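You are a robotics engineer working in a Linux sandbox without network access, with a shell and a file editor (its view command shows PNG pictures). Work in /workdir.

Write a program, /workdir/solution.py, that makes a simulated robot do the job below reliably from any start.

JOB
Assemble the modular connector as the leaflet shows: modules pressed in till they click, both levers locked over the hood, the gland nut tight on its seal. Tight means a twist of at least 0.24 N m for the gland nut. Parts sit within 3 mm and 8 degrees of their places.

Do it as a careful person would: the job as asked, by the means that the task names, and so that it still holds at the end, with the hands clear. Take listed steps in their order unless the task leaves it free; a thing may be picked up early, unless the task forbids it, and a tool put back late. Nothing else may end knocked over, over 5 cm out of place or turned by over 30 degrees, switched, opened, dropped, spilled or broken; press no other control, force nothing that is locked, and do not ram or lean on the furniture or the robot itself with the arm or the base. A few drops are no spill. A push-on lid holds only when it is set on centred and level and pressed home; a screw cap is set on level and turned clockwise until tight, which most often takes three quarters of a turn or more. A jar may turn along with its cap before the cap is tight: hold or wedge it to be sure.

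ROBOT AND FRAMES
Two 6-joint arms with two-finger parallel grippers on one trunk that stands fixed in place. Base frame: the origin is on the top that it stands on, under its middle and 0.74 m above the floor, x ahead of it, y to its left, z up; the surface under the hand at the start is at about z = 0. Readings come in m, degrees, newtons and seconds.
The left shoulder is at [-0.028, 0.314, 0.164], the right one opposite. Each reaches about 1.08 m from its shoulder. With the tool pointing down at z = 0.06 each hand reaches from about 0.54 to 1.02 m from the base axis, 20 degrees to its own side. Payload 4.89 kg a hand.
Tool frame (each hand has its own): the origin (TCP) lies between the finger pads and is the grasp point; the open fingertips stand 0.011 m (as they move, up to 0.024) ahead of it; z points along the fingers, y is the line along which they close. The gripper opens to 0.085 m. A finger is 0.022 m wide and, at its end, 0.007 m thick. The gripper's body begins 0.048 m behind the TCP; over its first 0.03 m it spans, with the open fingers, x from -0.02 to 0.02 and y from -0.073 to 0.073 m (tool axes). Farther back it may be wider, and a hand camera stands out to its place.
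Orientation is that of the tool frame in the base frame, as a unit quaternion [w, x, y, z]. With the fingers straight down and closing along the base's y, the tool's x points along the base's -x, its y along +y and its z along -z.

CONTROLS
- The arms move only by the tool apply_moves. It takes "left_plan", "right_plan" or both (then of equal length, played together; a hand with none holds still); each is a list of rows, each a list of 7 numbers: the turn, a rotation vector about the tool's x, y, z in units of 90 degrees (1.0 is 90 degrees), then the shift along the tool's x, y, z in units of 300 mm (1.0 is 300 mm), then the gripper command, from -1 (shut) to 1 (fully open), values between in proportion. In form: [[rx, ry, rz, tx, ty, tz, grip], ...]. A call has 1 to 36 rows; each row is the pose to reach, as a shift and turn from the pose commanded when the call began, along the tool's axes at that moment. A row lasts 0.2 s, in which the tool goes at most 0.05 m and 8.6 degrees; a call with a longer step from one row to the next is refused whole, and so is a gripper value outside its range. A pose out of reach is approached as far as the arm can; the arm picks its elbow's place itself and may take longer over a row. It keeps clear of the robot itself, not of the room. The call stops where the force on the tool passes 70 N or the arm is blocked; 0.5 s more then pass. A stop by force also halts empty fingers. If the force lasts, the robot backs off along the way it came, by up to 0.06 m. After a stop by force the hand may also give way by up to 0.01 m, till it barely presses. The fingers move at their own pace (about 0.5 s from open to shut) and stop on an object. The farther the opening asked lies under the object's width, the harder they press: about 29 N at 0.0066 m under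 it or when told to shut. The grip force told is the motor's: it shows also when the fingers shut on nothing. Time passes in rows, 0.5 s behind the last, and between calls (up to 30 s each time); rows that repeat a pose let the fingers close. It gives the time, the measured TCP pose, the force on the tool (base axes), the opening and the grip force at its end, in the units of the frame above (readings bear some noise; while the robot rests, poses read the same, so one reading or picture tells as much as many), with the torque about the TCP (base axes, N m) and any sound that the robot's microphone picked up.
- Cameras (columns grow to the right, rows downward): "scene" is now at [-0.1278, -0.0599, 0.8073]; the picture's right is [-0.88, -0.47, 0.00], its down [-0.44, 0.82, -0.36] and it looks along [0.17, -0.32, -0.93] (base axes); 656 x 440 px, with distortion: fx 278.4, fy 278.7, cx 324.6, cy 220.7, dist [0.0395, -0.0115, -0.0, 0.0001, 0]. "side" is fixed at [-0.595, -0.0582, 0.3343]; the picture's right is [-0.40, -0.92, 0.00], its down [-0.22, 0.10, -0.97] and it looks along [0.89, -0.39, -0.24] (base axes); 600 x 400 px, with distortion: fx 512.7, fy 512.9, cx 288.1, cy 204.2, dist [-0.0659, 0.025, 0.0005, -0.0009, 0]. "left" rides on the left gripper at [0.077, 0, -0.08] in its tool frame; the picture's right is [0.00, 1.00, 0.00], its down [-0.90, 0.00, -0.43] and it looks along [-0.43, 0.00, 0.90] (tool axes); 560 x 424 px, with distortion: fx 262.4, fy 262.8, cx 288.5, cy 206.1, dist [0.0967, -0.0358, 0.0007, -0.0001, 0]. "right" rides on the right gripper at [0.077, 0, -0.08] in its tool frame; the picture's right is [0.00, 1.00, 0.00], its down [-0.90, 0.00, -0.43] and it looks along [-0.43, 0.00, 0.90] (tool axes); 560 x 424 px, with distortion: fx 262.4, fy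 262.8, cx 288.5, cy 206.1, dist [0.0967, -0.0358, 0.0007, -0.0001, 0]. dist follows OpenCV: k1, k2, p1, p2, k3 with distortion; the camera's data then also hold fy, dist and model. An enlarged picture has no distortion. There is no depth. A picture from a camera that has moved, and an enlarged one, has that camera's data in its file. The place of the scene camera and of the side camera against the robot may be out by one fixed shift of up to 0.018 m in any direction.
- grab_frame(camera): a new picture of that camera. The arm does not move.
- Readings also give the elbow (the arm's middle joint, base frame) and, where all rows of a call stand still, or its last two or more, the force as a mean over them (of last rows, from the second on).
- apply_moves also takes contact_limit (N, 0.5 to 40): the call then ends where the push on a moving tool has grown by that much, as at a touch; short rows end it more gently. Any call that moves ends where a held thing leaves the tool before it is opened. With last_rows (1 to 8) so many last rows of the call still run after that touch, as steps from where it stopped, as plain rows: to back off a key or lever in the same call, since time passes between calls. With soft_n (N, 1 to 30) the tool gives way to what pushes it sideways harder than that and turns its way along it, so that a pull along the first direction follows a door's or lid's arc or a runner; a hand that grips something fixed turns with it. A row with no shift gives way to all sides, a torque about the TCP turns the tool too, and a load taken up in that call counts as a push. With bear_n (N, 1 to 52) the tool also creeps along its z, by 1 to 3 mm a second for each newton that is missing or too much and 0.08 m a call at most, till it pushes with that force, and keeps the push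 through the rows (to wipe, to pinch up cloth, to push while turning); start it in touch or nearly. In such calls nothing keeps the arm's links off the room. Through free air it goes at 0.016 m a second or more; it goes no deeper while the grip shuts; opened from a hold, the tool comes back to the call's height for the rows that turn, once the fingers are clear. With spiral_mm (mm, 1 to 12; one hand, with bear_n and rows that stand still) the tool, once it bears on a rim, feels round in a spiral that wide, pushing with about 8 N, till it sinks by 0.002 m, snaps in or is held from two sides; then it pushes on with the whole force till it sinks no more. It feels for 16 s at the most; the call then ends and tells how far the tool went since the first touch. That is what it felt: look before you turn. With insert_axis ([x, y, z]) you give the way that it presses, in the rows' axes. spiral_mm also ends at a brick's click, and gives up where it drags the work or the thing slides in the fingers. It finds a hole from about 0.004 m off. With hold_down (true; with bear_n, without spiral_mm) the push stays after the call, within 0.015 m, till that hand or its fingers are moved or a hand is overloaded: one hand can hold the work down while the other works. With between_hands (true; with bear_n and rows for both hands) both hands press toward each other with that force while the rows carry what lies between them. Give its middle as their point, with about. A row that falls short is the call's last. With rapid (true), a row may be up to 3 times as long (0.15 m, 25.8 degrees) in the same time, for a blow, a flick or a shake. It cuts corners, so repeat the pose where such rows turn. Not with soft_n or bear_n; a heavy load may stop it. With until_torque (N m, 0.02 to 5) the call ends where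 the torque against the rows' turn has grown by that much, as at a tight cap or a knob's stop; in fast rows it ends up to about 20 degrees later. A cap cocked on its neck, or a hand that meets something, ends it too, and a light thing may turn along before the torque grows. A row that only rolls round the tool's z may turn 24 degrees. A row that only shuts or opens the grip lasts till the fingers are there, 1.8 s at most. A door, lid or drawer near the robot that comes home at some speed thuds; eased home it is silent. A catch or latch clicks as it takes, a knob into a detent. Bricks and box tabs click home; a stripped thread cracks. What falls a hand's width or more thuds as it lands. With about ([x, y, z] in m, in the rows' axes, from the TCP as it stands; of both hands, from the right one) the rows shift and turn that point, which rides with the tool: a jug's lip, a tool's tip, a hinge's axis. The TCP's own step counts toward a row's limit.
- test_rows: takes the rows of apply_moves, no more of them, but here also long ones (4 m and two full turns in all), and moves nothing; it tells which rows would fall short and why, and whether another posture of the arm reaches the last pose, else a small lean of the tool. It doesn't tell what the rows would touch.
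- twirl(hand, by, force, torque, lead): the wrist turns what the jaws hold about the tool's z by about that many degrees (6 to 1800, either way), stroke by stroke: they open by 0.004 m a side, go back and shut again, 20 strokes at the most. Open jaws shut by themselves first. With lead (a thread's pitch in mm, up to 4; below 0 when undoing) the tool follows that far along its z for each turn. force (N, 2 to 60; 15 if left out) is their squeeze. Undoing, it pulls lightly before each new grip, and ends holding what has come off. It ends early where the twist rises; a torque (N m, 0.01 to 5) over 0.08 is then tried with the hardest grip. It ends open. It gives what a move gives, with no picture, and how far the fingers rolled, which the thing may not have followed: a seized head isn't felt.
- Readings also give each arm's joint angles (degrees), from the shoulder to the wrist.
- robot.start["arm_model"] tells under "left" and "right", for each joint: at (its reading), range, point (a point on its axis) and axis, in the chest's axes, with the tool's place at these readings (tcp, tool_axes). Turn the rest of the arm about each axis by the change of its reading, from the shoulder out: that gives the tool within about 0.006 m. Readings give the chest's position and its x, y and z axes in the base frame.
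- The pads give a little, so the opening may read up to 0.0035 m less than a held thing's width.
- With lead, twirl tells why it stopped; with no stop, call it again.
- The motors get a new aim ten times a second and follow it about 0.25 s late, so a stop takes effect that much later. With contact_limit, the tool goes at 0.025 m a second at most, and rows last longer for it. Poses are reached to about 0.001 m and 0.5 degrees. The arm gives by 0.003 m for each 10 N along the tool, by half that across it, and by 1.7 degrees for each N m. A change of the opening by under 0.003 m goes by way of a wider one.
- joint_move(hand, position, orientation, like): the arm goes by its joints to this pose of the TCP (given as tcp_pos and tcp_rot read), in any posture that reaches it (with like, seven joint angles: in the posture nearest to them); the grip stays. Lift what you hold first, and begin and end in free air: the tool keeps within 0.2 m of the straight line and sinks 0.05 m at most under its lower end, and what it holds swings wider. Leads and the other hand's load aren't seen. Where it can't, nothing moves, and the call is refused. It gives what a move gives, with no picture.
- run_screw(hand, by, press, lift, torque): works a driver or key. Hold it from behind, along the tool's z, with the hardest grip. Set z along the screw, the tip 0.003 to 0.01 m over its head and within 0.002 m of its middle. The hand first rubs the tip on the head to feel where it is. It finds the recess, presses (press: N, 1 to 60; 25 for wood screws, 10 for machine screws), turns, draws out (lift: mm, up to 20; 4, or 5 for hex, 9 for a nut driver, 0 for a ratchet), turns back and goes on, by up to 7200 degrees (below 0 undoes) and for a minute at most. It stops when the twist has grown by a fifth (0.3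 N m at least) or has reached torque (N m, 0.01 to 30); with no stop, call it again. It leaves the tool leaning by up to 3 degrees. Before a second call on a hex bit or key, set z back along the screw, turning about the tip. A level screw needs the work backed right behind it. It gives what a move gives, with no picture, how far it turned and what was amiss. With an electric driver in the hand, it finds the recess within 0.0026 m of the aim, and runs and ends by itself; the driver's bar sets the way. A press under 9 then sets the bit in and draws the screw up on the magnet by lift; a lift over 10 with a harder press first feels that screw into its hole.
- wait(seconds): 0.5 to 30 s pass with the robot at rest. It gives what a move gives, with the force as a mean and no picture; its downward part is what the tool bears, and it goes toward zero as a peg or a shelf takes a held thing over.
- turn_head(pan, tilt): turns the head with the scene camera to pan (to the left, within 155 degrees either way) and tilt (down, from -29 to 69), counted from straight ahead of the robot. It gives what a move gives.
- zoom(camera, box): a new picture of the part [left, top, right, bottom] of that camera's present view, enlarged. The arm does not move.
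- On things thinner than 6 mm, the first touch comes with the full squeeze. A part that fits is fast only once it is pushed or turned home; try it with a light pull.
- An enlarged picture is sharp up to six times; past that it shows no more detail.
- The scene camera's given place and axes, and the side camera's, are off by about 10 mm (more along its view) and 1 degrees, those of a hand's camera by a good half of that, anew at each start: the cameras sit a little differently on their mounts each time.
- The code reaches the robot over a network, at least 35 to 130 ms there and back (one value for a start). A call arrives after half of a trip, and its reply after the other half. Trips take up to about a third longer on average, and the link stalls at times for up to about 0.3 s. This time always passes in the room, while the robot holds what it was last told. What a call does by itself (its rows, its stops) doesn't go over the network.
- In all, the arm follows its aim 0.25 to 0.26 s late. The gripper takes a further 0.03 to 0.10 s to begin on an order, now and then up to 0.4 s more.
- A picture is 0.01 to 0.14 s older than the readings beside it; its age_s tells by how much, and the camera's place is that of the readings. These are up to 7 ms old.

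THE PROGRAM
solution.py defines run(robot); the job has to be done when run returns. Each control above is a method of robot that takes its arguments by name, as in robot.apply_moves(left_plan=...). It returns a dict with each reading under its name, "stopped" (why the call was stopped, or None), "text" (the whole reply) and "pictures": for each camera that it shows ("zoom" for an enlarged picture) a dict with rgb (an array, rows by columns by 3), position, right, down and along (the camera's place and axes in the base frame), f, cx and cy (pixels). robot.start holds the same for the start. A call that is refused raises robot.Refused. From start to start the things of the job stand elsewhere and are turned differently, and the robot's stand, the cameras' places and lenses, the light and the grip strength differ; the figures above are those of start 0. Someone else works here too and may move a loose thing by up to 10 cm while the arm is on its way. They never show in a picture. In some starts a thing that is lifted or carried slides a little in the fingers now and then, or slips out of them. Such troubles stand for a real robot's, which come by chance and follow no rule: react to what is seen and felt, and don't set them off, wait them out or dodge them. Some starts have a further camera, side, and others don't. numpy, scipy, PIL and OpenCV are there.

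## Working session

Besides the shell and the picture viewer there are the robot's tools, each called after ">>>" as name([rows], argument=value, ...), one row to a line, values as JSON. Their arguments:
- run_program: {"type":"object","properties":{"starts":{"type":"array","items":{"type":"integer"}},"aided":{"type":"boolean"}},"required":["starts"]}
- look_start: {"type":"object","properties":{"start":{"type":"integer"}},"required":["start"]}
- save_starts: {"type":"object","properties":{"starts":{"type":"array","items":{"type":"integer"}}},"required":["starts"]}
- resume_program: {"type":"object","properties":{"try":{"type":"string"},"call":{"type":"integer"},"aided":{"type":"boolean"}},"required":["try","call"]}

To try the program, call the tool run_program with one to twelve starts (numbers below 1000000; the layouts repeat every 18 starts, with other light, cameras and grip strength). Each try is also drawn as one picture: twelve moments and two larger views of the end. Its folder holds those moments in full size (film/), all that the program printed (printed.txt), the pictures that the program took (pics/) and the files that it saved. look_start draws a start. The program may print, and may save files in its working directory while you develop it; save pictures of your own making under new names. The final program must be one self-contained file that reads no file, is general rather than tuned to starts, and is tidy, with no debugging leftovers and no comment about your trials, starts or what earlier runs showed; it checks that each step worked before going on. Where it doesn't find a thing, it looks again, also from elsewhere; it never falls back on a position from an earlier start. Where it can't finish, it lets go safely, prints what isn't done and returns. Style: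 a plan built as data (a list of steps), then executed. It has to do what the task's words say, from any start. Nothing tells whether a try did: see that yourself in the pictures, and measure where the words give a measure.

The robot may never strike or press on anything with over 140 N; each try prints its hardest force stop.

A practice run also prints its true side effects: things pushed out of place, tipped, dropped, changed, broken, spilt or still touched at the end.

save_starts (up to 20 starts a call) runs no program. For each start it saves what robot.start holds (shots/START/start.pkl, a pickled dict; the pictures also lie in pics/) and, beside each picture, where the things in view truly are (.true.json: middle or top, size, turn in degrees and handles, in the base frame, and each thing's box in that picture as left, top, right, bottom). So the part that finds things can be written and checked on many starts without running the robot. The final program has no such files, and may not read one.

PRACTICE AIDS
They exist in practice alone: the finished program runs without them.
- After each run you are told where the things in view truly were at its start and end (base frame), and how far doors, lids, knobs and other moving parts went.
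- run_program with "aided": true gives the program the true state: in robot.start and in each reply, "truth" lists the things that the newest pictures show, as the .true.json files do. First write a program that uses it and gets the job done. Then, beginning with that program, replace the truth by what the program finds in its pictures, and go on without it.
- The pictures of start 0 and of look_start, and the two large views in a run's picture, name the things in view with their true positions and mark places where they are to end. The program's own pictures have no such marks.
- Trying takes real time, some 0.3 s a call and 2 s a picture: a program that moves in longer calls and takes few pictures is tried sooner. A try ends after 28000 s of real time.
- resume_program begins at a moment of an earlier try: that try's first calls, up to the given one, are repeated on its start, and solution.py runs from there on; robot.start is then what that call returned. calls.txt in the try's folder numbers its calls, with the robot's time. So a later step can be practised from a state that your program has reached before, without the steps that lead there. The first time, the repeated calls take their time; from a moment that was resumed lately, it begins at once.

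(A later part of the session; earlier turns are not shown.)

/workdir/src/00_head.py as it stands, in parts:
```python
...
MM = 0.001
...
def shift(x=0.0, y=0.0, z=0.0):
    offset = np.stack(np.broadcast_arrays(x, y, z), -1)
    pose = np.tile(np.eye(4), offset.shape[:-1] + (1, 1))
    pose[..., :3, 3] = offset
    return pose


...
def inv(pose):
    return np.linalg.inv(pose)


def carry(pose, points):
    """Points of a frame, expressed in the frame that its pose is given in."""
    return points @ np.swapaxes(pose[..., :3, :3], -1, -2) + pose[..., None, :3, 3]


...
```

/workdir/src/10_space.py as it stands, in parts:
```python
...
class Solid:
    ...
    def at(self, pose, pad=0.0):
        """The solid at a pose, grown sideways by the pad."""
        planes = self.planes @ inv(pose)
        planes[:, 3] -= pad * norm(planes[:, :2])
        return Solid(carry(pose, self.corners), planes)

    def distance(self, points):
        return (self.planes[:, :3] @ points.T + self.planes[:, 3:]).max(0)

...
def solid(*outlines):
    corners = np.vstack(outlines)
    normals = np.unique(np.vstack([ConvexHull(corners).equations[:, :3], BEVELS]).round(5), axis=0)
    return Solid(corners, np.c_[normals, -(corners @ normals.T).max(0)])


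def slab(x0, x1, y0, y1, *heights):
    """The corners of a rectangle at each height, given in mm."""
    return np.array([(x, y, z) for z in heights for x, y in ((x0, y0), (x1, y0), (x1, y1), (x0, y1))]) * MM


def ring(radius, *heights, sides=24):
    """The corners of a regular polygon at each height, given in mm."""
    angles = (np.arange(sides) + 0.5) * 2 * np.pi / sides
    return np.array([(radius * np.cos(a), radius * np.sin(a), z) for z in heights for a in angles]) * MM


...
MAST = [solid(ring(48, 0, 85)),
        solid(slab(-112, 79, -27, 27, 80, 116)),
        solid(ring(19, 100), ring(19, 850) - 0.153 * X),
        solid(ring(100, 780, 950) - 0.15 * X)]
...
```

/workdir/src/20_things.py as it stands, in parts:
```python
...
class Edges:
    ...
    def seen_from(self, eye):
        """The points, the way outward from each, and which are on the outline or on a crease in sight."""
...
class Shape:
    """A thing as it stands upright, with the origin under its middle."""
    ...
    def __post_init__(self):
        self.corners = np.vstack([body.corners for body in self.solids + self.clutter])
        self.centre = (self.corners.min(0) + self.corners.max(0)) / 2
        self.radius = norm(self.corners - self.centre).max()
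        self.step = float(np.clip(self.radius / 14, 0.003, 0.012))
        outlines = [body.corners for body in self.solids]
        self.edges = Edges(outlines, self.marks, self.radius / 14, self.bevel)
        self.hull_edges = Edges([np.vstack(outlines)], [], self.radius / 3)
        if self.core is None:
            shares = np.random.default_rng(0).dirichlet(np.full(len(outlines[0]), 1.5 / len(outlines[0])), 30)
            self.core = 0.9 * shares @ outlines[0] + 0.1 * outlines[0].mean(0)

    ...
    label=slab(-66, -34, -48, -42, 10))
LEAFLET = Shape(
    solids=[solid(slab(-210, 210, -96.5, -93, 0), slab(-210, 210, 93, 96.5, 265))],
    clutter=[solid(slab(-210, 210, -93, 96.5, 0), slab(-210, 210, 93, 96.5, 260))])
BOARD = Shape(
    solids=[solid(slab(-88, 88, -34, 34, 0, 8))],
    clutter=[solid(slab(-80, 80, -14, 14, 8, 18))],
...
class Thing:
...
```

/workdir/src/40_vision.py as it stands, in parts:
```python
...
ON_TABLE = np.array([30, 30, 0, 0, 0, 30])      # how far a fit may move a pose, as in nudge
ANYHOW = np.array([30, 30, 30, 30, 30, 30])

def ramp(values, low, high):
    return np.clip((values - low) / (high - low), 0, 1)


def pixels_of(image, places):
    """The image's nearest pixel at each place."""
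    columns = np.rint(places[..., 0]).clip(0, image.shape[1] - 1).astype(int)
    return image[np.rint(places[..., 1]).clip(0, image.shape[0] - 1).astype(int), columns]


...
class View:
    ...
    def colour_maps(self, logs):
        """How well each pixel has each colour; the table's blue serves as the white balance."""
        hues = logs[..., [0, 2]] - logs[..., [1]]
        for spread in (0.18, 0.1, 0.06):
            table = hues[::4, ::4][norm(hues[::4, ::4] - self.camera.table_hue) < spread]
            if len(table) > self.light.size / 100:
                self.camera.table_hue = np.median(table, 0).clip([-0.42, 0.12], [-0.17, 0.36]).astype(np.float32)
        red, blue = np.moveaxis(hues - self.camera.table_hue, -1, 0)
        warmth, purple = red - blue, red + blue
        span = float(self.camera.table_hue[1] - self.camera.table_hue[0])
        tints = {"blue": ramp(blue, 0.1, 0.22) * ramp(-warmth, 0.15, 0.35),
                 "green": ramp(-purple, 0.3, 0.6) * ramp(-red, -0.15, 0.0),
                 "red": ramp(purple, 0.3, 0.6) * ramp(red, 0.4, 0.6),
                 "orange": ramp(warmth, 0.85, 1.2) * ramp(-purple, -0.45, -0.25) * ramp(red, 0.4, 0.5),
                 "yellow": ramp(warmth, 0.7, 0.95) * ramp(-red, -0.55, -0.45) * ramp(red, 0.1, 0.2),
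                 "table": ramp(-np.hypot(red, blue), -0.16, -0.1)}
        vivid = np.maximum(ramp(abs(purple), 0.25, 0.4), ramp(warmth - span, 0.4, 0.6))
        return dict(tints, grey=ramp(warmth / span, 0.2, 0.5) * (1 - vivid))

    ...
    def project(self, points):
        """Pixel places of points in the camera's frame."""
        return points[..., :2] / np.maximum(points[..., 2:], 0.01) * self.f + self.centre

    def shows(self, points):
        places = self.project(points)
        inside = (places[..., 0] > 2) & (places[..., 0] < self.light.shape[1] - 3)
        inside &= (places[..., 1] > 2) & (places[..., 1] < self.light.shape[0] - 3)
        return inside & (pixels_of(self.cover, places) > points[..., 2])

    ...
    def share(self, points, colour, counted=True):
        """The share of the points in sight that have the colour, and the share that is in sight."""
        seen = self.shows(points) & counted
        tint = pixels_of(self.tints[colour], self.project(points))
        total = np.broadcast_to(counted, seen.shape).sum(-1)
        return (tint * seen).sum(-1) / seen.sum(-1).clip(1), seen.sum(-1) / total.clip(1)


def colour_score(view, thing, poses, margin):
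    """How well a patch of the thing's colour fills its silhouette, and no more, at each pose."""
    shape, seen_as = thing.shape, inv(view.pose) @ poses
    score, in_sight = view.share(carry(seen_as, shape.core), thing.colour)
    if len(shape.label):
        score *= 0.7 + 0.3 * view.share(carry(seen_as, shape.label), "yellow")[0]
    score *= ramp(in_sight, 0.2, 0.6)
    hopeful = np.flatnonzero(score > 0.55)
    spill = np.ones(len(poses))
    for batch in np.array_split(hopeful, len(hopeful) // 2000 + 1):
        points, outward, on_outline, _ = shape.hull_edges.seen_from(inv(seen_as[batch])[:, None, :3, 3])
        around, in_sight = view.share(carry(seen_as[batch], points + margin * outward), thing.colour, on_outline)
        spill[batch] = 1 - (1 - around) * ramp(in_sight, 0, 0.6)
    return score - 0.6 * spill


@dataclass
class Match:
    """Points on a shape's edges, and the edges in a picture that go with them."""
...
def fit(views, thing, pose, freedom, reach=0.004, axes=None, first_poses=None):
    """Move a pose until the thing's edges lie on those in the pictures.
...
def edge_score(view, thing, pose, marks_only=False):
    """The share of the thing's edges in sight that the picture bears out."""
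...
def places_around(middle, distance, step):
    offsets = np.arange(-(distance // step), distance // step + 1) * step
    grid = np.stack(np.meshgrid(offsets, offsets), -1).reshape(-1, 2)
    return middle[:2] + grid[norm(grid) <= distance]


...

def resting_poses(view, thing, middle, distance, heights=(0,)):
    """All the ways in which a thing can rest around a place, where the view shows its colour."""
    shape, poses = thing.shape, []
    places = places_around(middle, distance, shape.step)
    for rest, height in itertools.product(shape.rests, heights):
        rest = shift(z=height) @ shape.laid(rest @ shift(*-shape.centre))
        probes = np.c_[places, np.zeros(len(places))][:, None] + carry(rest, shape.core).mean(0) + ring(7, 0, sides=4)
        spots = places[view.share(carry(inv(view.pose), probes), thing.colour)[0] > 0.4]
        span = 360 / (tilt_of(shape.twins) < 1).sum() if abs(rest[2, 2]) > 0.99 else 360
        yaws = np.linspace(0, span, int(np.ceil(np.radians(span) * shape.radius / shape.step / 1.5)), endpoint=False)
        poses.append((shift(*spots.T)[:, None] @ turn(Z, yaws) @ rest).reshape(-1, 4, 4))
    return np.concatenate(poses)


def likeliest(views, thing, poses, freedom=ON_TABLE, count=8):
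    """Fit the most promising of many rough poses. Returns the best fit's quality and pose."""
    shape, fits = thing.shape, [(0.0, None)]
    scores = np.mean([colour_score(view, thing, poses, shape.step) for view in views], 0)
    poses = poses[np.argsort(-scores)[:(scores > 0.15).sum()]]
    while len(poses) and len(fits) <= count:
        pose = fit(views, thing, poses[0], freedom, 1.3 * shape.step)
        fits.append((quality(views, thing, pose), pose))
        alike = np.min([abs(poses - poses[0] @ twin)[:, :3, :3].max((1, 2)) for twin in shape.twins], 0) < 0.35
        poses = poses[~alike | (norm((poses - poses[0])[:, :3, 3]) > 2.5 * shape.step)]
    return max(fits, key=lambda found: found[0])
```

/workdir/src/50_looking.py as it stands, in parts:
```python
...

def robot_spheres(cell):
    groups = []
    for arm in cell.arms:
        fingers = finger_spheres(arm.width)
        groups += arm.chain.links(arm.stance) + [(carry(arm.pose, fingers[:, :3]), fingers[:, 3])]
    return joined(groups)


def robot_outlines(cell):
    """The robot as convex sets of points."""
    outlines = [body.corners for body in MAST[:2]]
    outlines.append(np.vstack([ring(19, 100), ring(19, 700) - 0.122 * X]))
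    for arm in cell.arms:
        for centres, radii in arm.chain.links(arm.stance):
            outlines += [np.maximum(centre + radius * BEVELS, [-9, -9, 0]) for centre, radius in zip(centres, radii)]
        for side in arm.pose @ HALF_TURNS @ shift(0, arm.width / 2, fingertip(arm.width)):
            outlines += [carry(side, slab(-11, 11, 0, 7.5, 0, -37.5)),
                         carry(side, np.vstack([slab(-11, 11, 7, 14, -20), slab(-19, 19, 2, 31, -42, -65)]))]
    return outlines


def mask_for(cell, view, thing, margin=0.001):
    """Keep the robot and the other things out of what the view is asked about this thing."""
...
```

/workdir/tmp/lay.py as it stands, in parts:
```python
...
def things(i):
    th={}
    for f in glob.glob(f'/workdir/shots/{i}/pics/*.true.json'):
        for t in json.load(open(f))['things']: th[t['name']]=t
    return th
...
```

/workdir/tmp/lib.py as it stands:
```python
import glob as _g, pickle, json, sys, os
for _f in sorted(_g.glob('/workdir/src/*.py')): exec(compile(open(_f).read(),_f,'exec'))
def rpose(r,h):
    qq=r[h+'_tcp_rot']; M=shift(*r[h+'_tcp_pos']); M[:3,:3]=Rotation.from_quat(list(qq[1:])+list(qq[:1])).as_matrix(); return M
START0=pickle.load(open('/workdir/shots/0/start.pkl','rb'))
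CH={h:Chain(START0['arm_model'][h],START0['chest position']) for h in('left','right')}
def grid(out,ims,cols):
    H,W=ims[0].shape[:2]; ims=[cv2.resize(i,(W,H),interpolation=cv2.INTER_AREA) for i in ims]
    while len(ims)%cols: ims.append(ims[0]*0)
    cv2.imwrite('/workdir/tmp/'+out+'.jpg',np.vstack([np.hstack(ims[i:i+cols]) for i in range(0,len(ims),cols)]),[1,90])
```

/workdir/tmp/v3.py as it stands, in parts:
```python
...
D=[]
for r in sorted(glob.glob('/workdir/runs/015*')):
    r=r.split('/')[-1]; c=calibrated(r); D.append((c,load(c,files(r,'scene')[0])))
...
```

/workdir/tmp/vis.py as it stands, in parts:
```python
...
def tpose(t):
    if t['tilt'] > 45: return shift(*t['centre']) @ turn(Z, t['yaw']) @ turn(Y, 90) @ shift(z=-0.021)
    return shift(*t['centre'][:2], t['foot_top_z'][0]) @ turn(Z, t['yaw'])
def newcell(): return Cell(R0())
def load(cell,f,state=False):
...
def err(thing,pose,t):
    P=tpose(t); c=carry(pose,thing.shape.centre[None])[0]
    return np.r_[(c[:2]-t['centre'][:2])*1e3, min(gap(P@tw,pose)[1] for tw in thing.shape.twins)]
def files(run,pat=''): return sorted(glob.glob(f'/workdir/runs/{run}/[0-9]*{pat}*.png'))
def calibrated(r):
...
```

View /workdir/tmp/a.jpg

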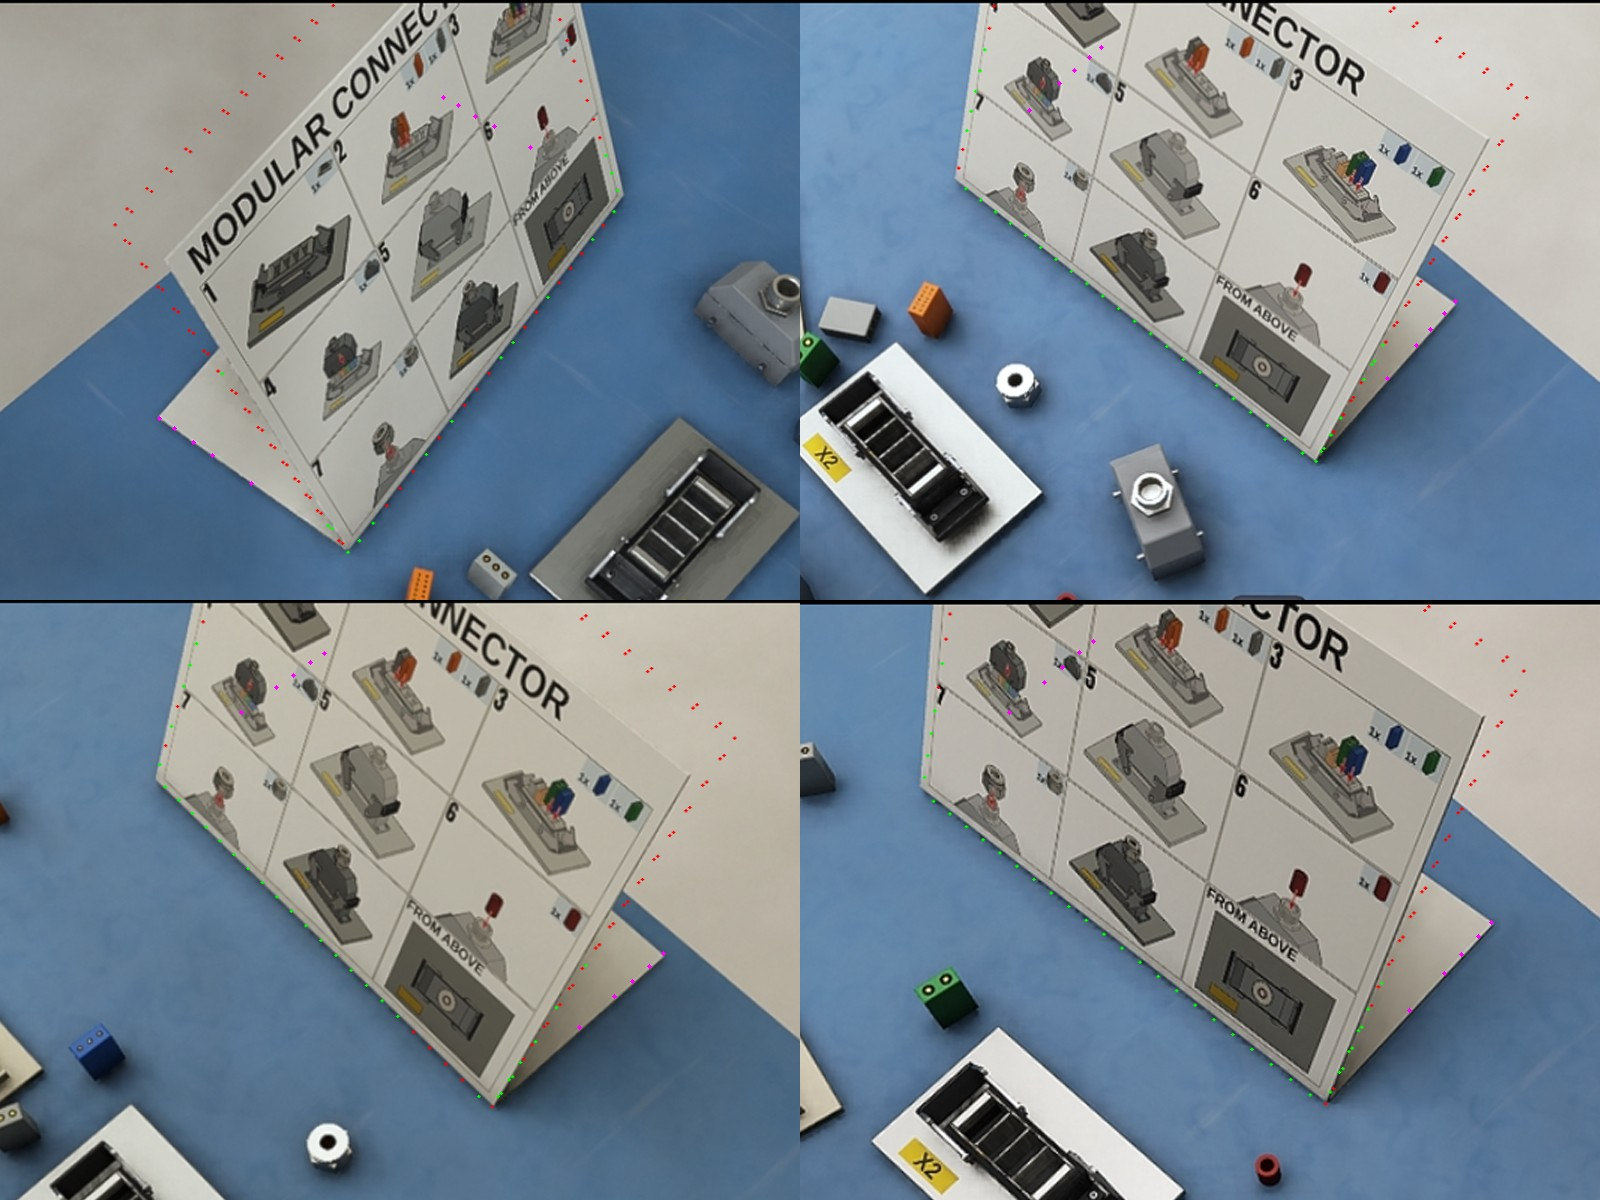

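```bash
cd /workdir && python3 - <<'E'
p='src/20_things.py'; s=open(p).read()
old=s[s.index("LEAFLET = Shape("):s.index("BOARD = Shape(")]
s=s.replace(old,'''LEAFLET = Shape(
    solids=[solid(slab(-210, 210, -96.5, -94, 1), slab(-210, 210, 43, 45, 265)),
            solid(slab(-210, 210, -94, 96.5, 0, 2))],
    clutter=[solid(slab(-209, 209, -94, 96, 2), slab(-209, 209, 43, 45, 262))])
''')
open(p,'w').write(s)
p='src/50_looking.py'; s=open(p).read()
s=s.replace(s[s.index("def robot_spheres"):s.index("def robot_outlines")],'''POLE = solid(ring(19, 100), ring(19, 700) - 0.122 * X)     # the mast as far up as the head's camera sees it


''')
s=s.replace('''    outlines = [body.corners for body in MAST[:2]]
    outlines.append(np.vstack([ring(19, 100), ring(19, 700) - 0.122 * X]))
    for arm in cell.arms:
''','''    outlines = [body.corners for body in MAST[:2] + [POLE]]
    for arm in cell.arms:
        outlines.append(np.vstack([ring(77, 0), ring(62, 230)]) + arm.chain.base * [1, 1, 0])
''')
s+='''

def calibrate_scene_camera(cell, view):
    """Find how the head's camera really sits from the round feet of the mast and the arms."""
    bases = [shift(*arm.chain.base[:2]) for arm in cell.arms]
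    feet = Thing("feet", Shape(
        solids=[solid(ring(48, 0, 78))] + [solid(ring(75.7, 0, 1, sides=36)).at(base) for base in bases],
        clutter=[MAST[1], POLE] + [solid(ring(66, 20, 200)).at(base) for base in bases]), "grey")
    guesses = [fit([view], feet, pose, NEAR_TABLE, 0.02) for pose in shift(*places_around(0 * X, 0.045, 0.02).T)]
    first_pose = max(guesses, key=lambda pose: edge_score(view, feet, pose))
    fit([view], feet, shift(), np.zeros(6), first_poses=[first_pose])
    view.camera.calibrated = edge_score(view, feet, shift()) > 0.6
    view.camera.error *= view.camera.calibrated
'''
open(p,'w').write(s)
p='src/40_vision.py'; s=open(p).read()
s=s.replace("ANYHOW =","NEAR_TABLE = np.array([30, 30, 20, 1, 1, 30])\nANYHOW =")
open(p,'w').write(s)
E
cd tmp && cat > v4.py <<'E'
from vis import *
for f in sorted(sum([glob.glob(f'/workdir/runs/{a}*/0*scene.png') for a in sys.argv[1:]],[])):
    c=newcell(); v=load(c,f); calibrate_scene_camera(c,v); print(v.tag,c.camera.calibrated)
    for n,t in c.things.items():
        t0=time.time(); mask_for(c,v,t,0.003); P=resting_poses(v,t,0.15*X,0.75); q,p=likeliest([v],t,P); dt=time.time()-t0
        t.pose=p
        # false-alarm level: blank the thing out
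        mask_for(c,v,None,0.003); cv2.fillConvexPoly(v.cover,cv2.convexHull(v.project(carry(inv(v.pose)@p,t.shape.corners)).astype(np.int32)),0); cv2.polylines(v.cover,[cv2.convexHull(v.project(carry(inv(v.pose)@p,t.shape.corners)).astype(np.int32))],1,0,8)
        q2,p2=likeliest([v],t,resting_poses(v,t,0.15*X,0.75))
        print(f'  {n:14} {len(P):8} {dt:5.1f}s q {q:.2f} false {q2:.2f}',err(t,p,v.truth[n]) if n in v.truth else '')
E
timeout 500 python3 v4.py 015_start1
```

```text
bash:  3044 Killed                     timeout 500 python3 v4.py 015_start1
```

```bash
cd /workdir && python3 - <<'E'
p='src/20_things.py'; s=open(p).read()
s=s.replace("np.clip(self.radius / 14, 0.003, 0.012)","np.clip(self.radius / 12, 0.003, 0.024)")
open(p,'w').write(s)
p='src/40_vision.py'; s=open(p).read()
s=s.replace('''def resting_poses(view, thing, middle, distance, heights=(0,)):
    """All the ways in which a thing can rest around a place, where the view shows its colour."""
    shape, poses = thing.shape, []
    places = places_around(middle, distance, shape.step)
''','''def resting_poses(view, thing, places, heights=(0,)):
    """All the ways in which a thing can rest at those of the places where the view shows its colour."""
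    shape, poses = thing.shape, []
''')
old=s[s.index("    hopeful = np.flatnonzero(score > 0.55)"):s.index("@dataclass\nclass Match")]
s=s.replace(old,'''    hopeful, spill = score > 0.55, np.ones(len(poses))
    points, outward, on_outline, _ = shape.hull_edges.seen_from(inv(seen_as[hopeful])[:, None, :3, 3])
    around, in_sight = view.share(carry(seen_as[hopeful], points + margin * outward), thing.colour, on_outline)
    spill[hopeful] = 1 - (1 - around) * ramp(in_sight, 0, 0.6)
    return score - 0.6 * spill


''')
s=s.replace('''    scores = np.mean([colour_score(view, thing, poses, shape.step) for view in views], 0)
''','''    scores = np.concatenate([np.mean([colour_score(view, thing, batch, shape.step) for view in views], 0)
                             for batch in np.array_split(poses, len(poses) // 500 + 1)])
''')
open(p,'w').write(s)
p='src/50_looking.py'; s=open(p).read()
s+='''

def find_table(view):
    """The part of the table top that the view shows."""
    places = places_around(0 * X, 1.0, 0.005)
    points = carry(inv(view.pose), np.c_[places, np.zeros(len(places))][:, None] + ring(8, 0, sides=6))
    blue, in_sight = view.share(points, "table")
    outline = places[blue * in_sight > 0.95]
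    outline = outline[ConvexHull(outline).vertices]
    return solid(*(np.c_[outline, np.full(len(outline), z)] for z in (-1, 1)))


def table_places(cell, middle, distance, step, margin=0.0):
    places = places_around(middle, distance, step)
    return places[cell.table.distance(np.c_[places, np.zeros(len(places))]) < -margin]
'''
open(p,'w').write(s)
E
cd tmp && sed -i 's/resting_poses(v,t,0.15\*X,0.75)/resting_poses(v,t,table_places(c,0*X,1,t.shape.step))/; s/print(v.tag,c.camera.calibrated)/print(v.tag,c.camera.calibrated); c.table=find_table(mask_for(c,v,None,0.01))/' v4.py; export OMP_NUM_THREADS=1; timeout 500 python3 v4.py 015_start1
```

```text
start1/010_scene True
  leaflet           23460   0.3s q 0.74 false 0.38 [  0.83  -0.95 179.73]
  housing           27183   0.2s q 0.91 false 0.35 [ 0.71 -0.3   0.03]
  board             16978   0.1s q 0.95 false 0.69 [ 0.93 -0.24  0.23]
  hood             145286   2.6s q 0.87 false 0.60 [ 0.6  -1.04  0.72]
  blue module        8854   0.4s q 0.50 false 0.00 [-15.16  -8.04 177.86]
  green module      14060   0.4s q 0.91 false 0.00 [0.73 0.17 1.61]
  orange module     13490   0.3s q 0.88 false 0.00 [ 0.74 -0.61  1.17]
  grey module      402002   4.1s q 0.93 false 0.68 [ 0.93  0.38 86.63]
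  seal                638   0.3s q 0.85 false 0.00 [ 0.94 -0.68  5.86]
  nut              176728   3.1s q 0.75 false 0.59 [1.43 0.31 5.81]
```

```bash
cd /workdir/tmp && cat > v5.py <<'E'
from vis import *
S=420; plot=np.zeros((1000,900,3),np.uint8)
def xy(h): return (np.c_[h[:,0]*S+330, 260-h[:,1]*S]).astype(int)
for k in np.arange(-1.6,1.4,0.2):
    a,b=xy(np.array([[k,k]]))[0]; cv2.line(plot,(a,0),(a,999),(40,40,40)); cv2.line(plot,(0,b),(899,b),(40,40,40)); cv2.putText(plot,f'{k:.1f}',(a,12),0,.4,(255,255,255)); cv2.putText(plot,f'{k:.1f}',(0,b),0,.4,(255,255,255))
COL={'blue module':(255,80,0),'green module':(0,255,0),'orange module':(0,128,255),'seal':(0,0,255),'label':(0,255,255),'grey module':(200,200,200),'hood':(120,120,120),'nut':(255,0,255),'table':(255,255,0),'board':(120,180,200)}
rng=np.random.default_rng(0)
for r in sorted(glob.glob('/workdir/runs/015*')):
    r=r.split('/')[-1]; c=calibrated(r)
    for f in files(r):
        v=load(c,f)
        if 'scene' in f: calibrate_scene_camera(c,v)
        L=np.log(cv2.GaussianBlur(v.rgb.astype(np.float32),(0,0),.9)+8); H=L[...,[0,2]]-L[...,[1]]-v.camera.table_hue
        for n,t in c.things.items(): t.pose=tpose(v.truth[n]) if n in v.truth else None
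        for n,col in COL.items():
            t=c.things.get(n,c.housing)
            if t.pose is None: continue
            mask_for(c,v,t,0.004)
            pts=slab(-70,-31,-50,-40,10) if n=='label' else slab(-30,30,-66,66,0) if n=='table' else t.shape.core*.8+.2*t.shape.core.mean(0)
            p=carry(inv(v.pose)@t.pose,pts); p=p[v.shows(p)]
            for a in xy(pixels_of(H,v.project(p)))[:30 if 'scene' in f else 5]: cv2.circle(plot,tuple(a),1,col,-1)
cv2.imwrite('a.jpg',plot)
E
python3 v5.py
```

```text
(no output)
```

View /workdir/tmp/a.jpg

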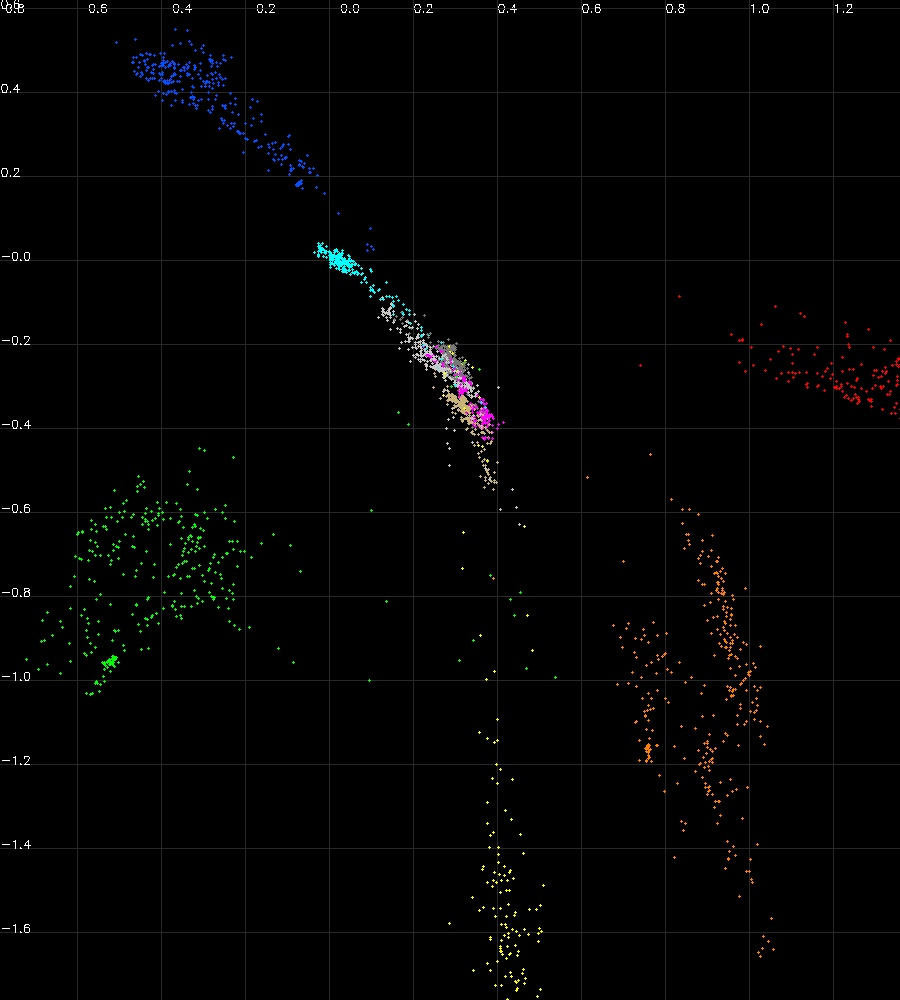

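```bash
cd /workdir && python3 - <<'E'
p='src/40_vision.py'; s=open(p).read()
old=s[s.index('        tints = {"blue"'):s.index('                 "table": ramp')]
s=s.replace(old,'''        tints = {"blue": ramp(blue, 0.06, 0.14),
                 "green": ramp(purple, -0.3, -0.6) * ramp(red, 0.15, 0.0),
                 "red": ramp(purple, 0.3, 0.6) * ramp(red, 0.4, 0.6),
                 "orange": ramp(blue, -0.42, -0.58) * ramp(red, 0.5, 0.62),
                 "yellow": ramp(blue, -0.55, -0.8) * ramp(red, 0.68, 0.56) * ramp(red, 0.1, 0.2),
''')
s=s.replace("ramp(-np.hypot(red, blue), -0.16, -0.1)","ramp(np.hypot(red, blue), 0.16, 0.1)")
open(p,'w').write(s)
E
cd tmp; sed -i 's/^        t.pose=p$/        t.pose=p; im=draw(im,v,t,p)/; s/^    for n,t in c.things.items():/    im=canvas(v); ims.append(im)\n&/; s/^from vis import \*/&\nims=[]/' v4.py; echo "grid('a',ims[:2],1)" >> v4.py; export OMP_NUM_THREADS=1; timeout 500 python3 v4.py 015
```

```text
start0/010_scene True
  leaflet           23358   0.3s q 0.71 false 0.41 [1.69 1.34 0.13]
  housing           27336   0.2s q 0.96 false 0.35 [-0.09  0.41  0.03]
  board             16796   0.1s q 0.98 false 0.59 
  hood             143706   2.1s q 0.90 false 0.65 [ 0.64 -1.56  0.43]
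  blue module       15637   0.4s q 0.65 false 0.00 [  4.36  -2.8  112.05]
  green module       6023   0.2s q 0.86 false 0.00 [0.3  0.24 1.36]
  orange module      8379   0.2s q 0.91 false 0.00 [-0.56 -0.74  1.05]
  grey module      358682   3.3s q 0.92 false 0.65 [-0.5  -0.11  1.59]
  seal               1222   0.4s q 0.89 false 0.00 [ 0.9  -0.68  6.  ]
  nut              151435   2.7s q 0.86 false 0.54 [ 0.35 -0.32  1.93]
start1/010_scene True
  leaflet           23460   0.2s q 0.74 false 0.38 [  0.83  -0.95 179.73]
  housing           27183   0.2s q 0.91 false 0.35 [ 0.7  -0.31  0.02]
  board             16978   0.1s q 0.95 false 0.69 [ 0.93 -0.24  0.23]
  hood             145286   2.0s q 0.87 false 0.60 [ 0.6  -1.04  0.72]
  blue module       22211   0.5s q 0.95 false 0.00 [  1.11   0.86 176.66]
  green module      14060   0.3s q 0.91 false 0.00 [0.73 0.17 1.61]
  orange module     12502   0.3s q 0.88 false 0.00 [ 0.77 -0.63  1.9 ]
  grey module      401774   3.8s q 0.93 false 0.68 [ 0.93  0.38 86.63]
  seal                638   0.3s q 0.85 false 0.00 [ 0.94 -0.68  5.86]
  nut              176698   3.0s q 0.75 false 0.59 [1.43 0.31 5.81]
start4/010_scene True
  leaflet           25704   0.3s q 0.72 false 0.36 [ -1.39   0.52 178.89]
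  housing           26214   0.2s q 0.90 false 0.34 [ 0.85 -0.76  0.32]
  board             16692   0.1s q 0.96 false 0.65 [0.55 0.09 0.08]
  hood             159191   2.8s q 0.87 false 0.54 [ 0.69 -1.1   0.62]
  blue module       13490   0.5s q 0.99 false 0.00 [ 0.21 -0.41  1.17]
  green module      15485   0.4s q 0.92 false 0.00 [0.97 0.6  0.72]
  orange module      8816   0.3s q 0.95 false 0.00 [ 1.76 -0.59  1.72]
  grey module      410552   4.0s q 0.68 false 0.62 [-54.96 -30.02  91.76]
  seal                997   0.3s q 0.85 false 0.00 [ 0.57 -0.92  6.94]
  nut              186797   3.2s q 0.80 false 0.66 [ 0.61 -0.93  0.43]
start5/009_scene True
  leaflet           24633   0.3s q 0.77 false 0.34 [ 0.29 -1.94  0.1 ]
  housing           26112   0.2s q 0.90 false 0.32 [-0.08 -0.91  0.33]
  board             15782   0.2s q 0.90 false 0.70 [-1.04 -0.67  0.15]
  hood             136680   2.2s q 0.84 false 0.56 [ 0.11 -0.76  0.54]
  blue module       21147   0.5s q 0.96 false 0.00 [-0.6  -1.85  0.57]
  green module      12730   0.3s q 0.94 false 0.00 [-1.04 -1.28  0.74]
  orange module     20444   0.3s q 0.93 false 0.00 [-0.58 -0.89 80.91]
  grey module      372875   3.4s q 0.95 false 0.75 [-2.06 -2.3   0.22]
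  seal                679   0.4s q 0.93 false 0.00 [-0.77 -0.88  4.68]
  nut              155861   3.0s q 0.89 false 0.67 [-0.47 -0.76  1.04]
start8/011_scene True
  leaflet           26928   0.3s q 0.38 false 0.37 
  housing           42024   0.3s q 0.90 false 0.44 [-0.23 -1.35  0.28]
  board             26338   0.2s q 0.95 false 0.75 
  hood             290555   4.9s q 0.91 false 0.61 [ 0.32 -2.02  0.11]
  blue module       16131   0.5s q 0.96 false 0.00 [-0.25 -1.6   2.81]
  green module      12464   0.3s q 0.85 false 0.00 [-0.63  0.26  1.82]
  orange module      9063   0.3s q 0.93 false 0.00 [-0.64 -0.91  0.2 ]
  grey module      730683   6.6s q 0.91 false 0.71 [-0.48 -1.16  1.28]
  seal                682   0.3s q 0.86 false 0.00 [0.7  0.12 2.97]
  nut              344775   5.6s q 0.85 false 0.58 [ 0.63 -1.3   6.23]
start9/009_scene True
  leaflet           24735   0.3s q 0.66 false 0.34 [4.26 5.   1.52]
  housing           28356   0.2s q 0.97 false 0.35 [-0.84  0.06  0.06]
  board             17134   0.2s q 0.99 false 0.63 
  hood             158697   2.6s q 0.92 false 0.60 [-0.23 -0.12  0.95]
  blue module       11381   0.4s q 0.92 false 0.00 [-0.69  0.08  0.14]
  green module      19076   0.4s q 0.95 false 0.00 [ -0.44   1.07 155.62]
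  orange module     10032   0.3s q 0.90 false 0.00 [-0.54 -0.7   1.26]
  grey module      382071   3.6s q 0.91 false 0.73 [-0.38  0.44  0.28]
  seal               1101   0.4s q 0.94 false 0.00 [-0.03 -0.17  0.55]
  nut              170061   3.1s q 0.47 false 0.63 [-201.78  246.82   26.47]
```

View /workdir/tmp/a.jpg

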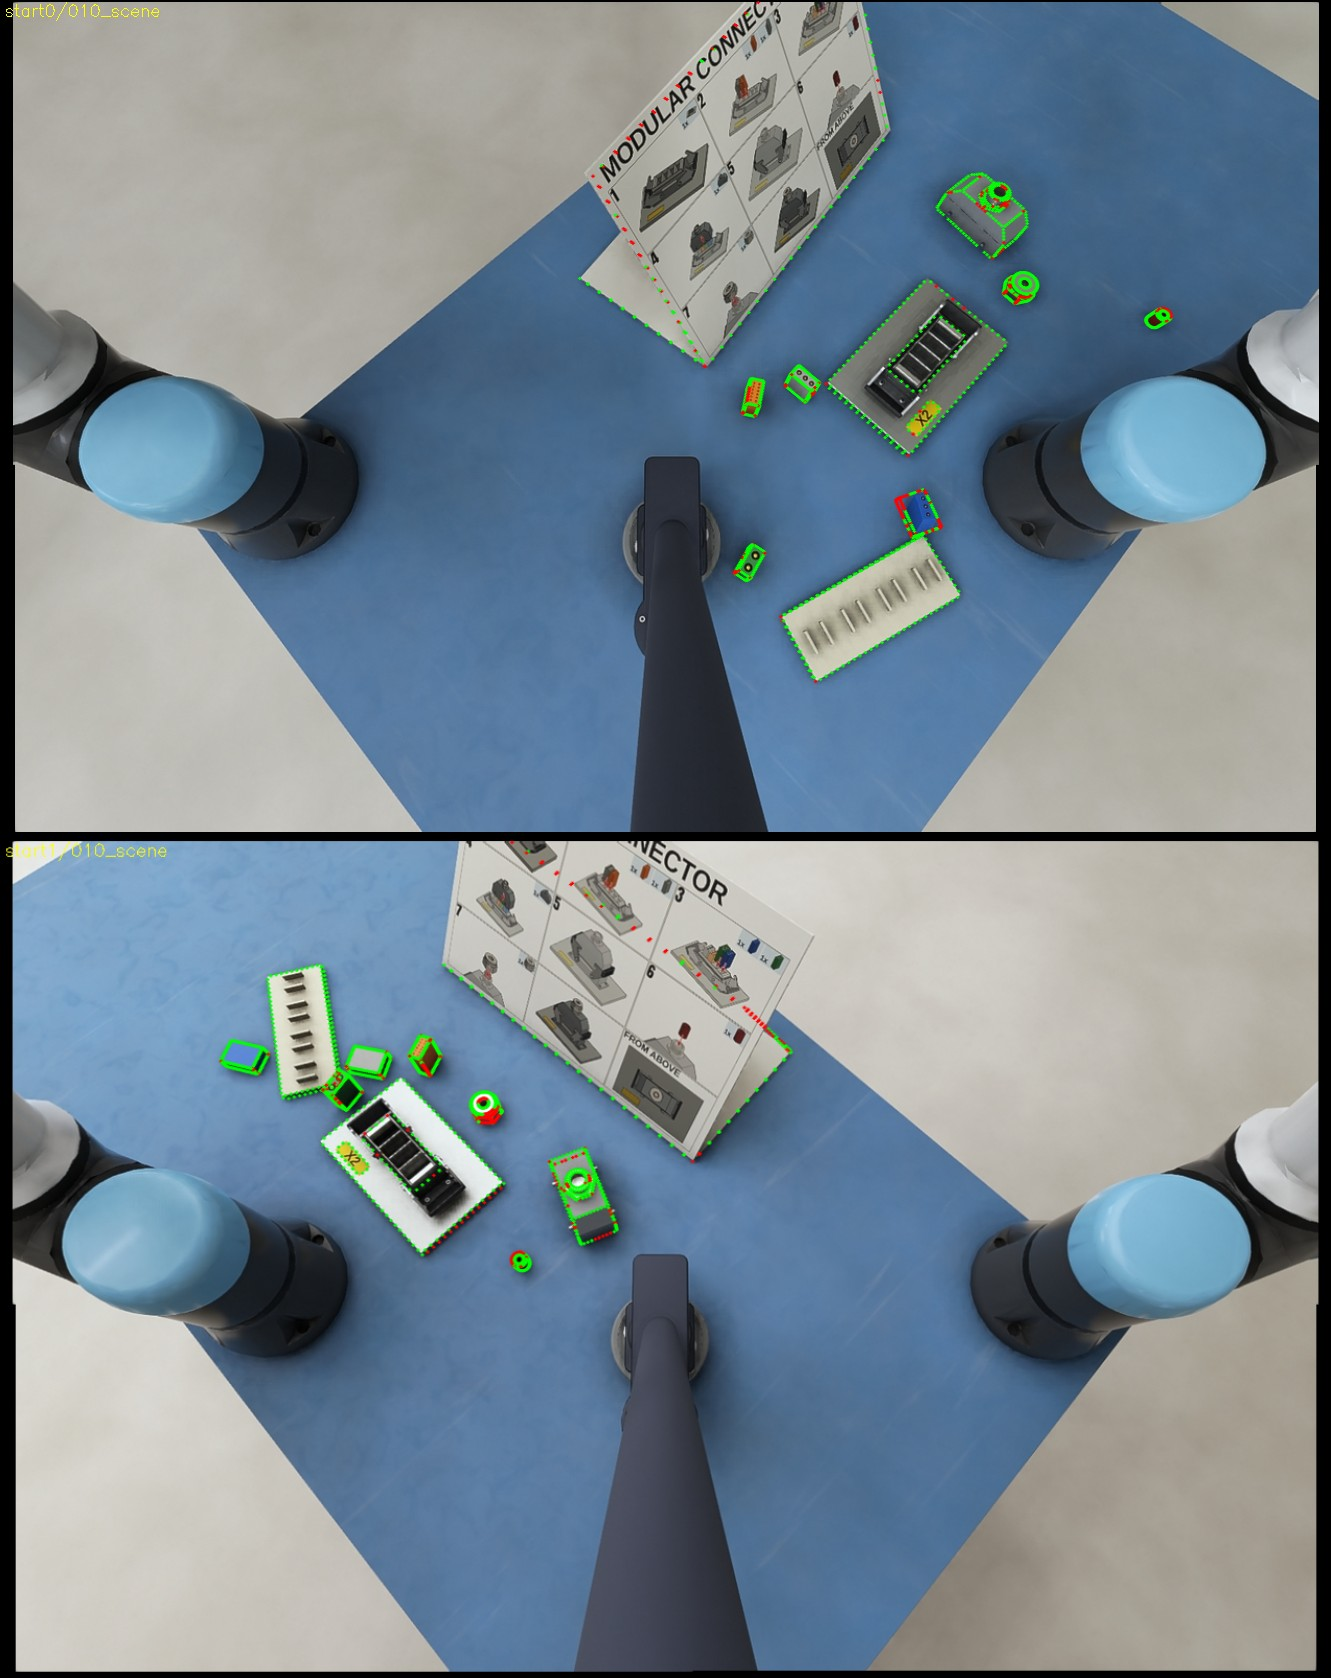

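```bash
cd /workdir/tmp && cat > v6.py <<'E'
from vis import *
ims=[]
for r in (0,5,9,4):
    c=newcell(); v=load(c,files(f'015_start{r}','scene')[0]); calibrate_scene_camera(c,v); res=[]
    for yt in range(46,60):
        L=Thing('l',Shape([solid(slab(-210,210,-96.5,-95,1),slab(-210,210,yt-1,yt,265)),solid(slab(-210,210,-94,96.5,0,2))]),'grey')
        p=fit([v],L,tpose(v.truth['leaflet']),ON_TABLE,0.006); res.append((edge_score(v,L,p),yt,p))
    q,yt,p=max(res,key=lambda x:x[0]); print(r,yt,round(q,2),np.array([x[0] for x in res]))
    xs,ss=np.meshgrid(np.arange(-210,210,.5),np.arange(600,0,-1)/600)
    pts=np.dstack([xs,-96.5+ss*(53+96.5),ss*265])*MM
    ims.append(cv2.remap(np.ascontiguousarray(v.rgb[...,::-1]),v.project(carry(inv(v.pose)@p,pts)).astype(np.float32),None,cv2.INTER_CUBIC))
grid('a',ims[:2],2)
E
python3 v6.py
```

```text
0 52 0.9 [0.65 0.7  0.67 0.66 0.73 0.88 0.9  0.84 0.85 0.85 0.81 0.72 0.68 0.66]
5 54 0.95 [0.7  0.71 0.7  0.72 0.75 0.8  0.9  0.94 0.95 0.95 0.94 0.91 0.87 0.85]
9 54 0.89 [0.63 0.65 0.64 0.6  0.67 0.78 0.76 0.74 0.89 0.87 0.88 0.65 0.86 0.85]
4 53 0.94 [0.69 0.69 0.69 0.7  0.72 0.77 0.89 0.94 0.9  0.81 0.74 0.73 0.73 0.73]
```

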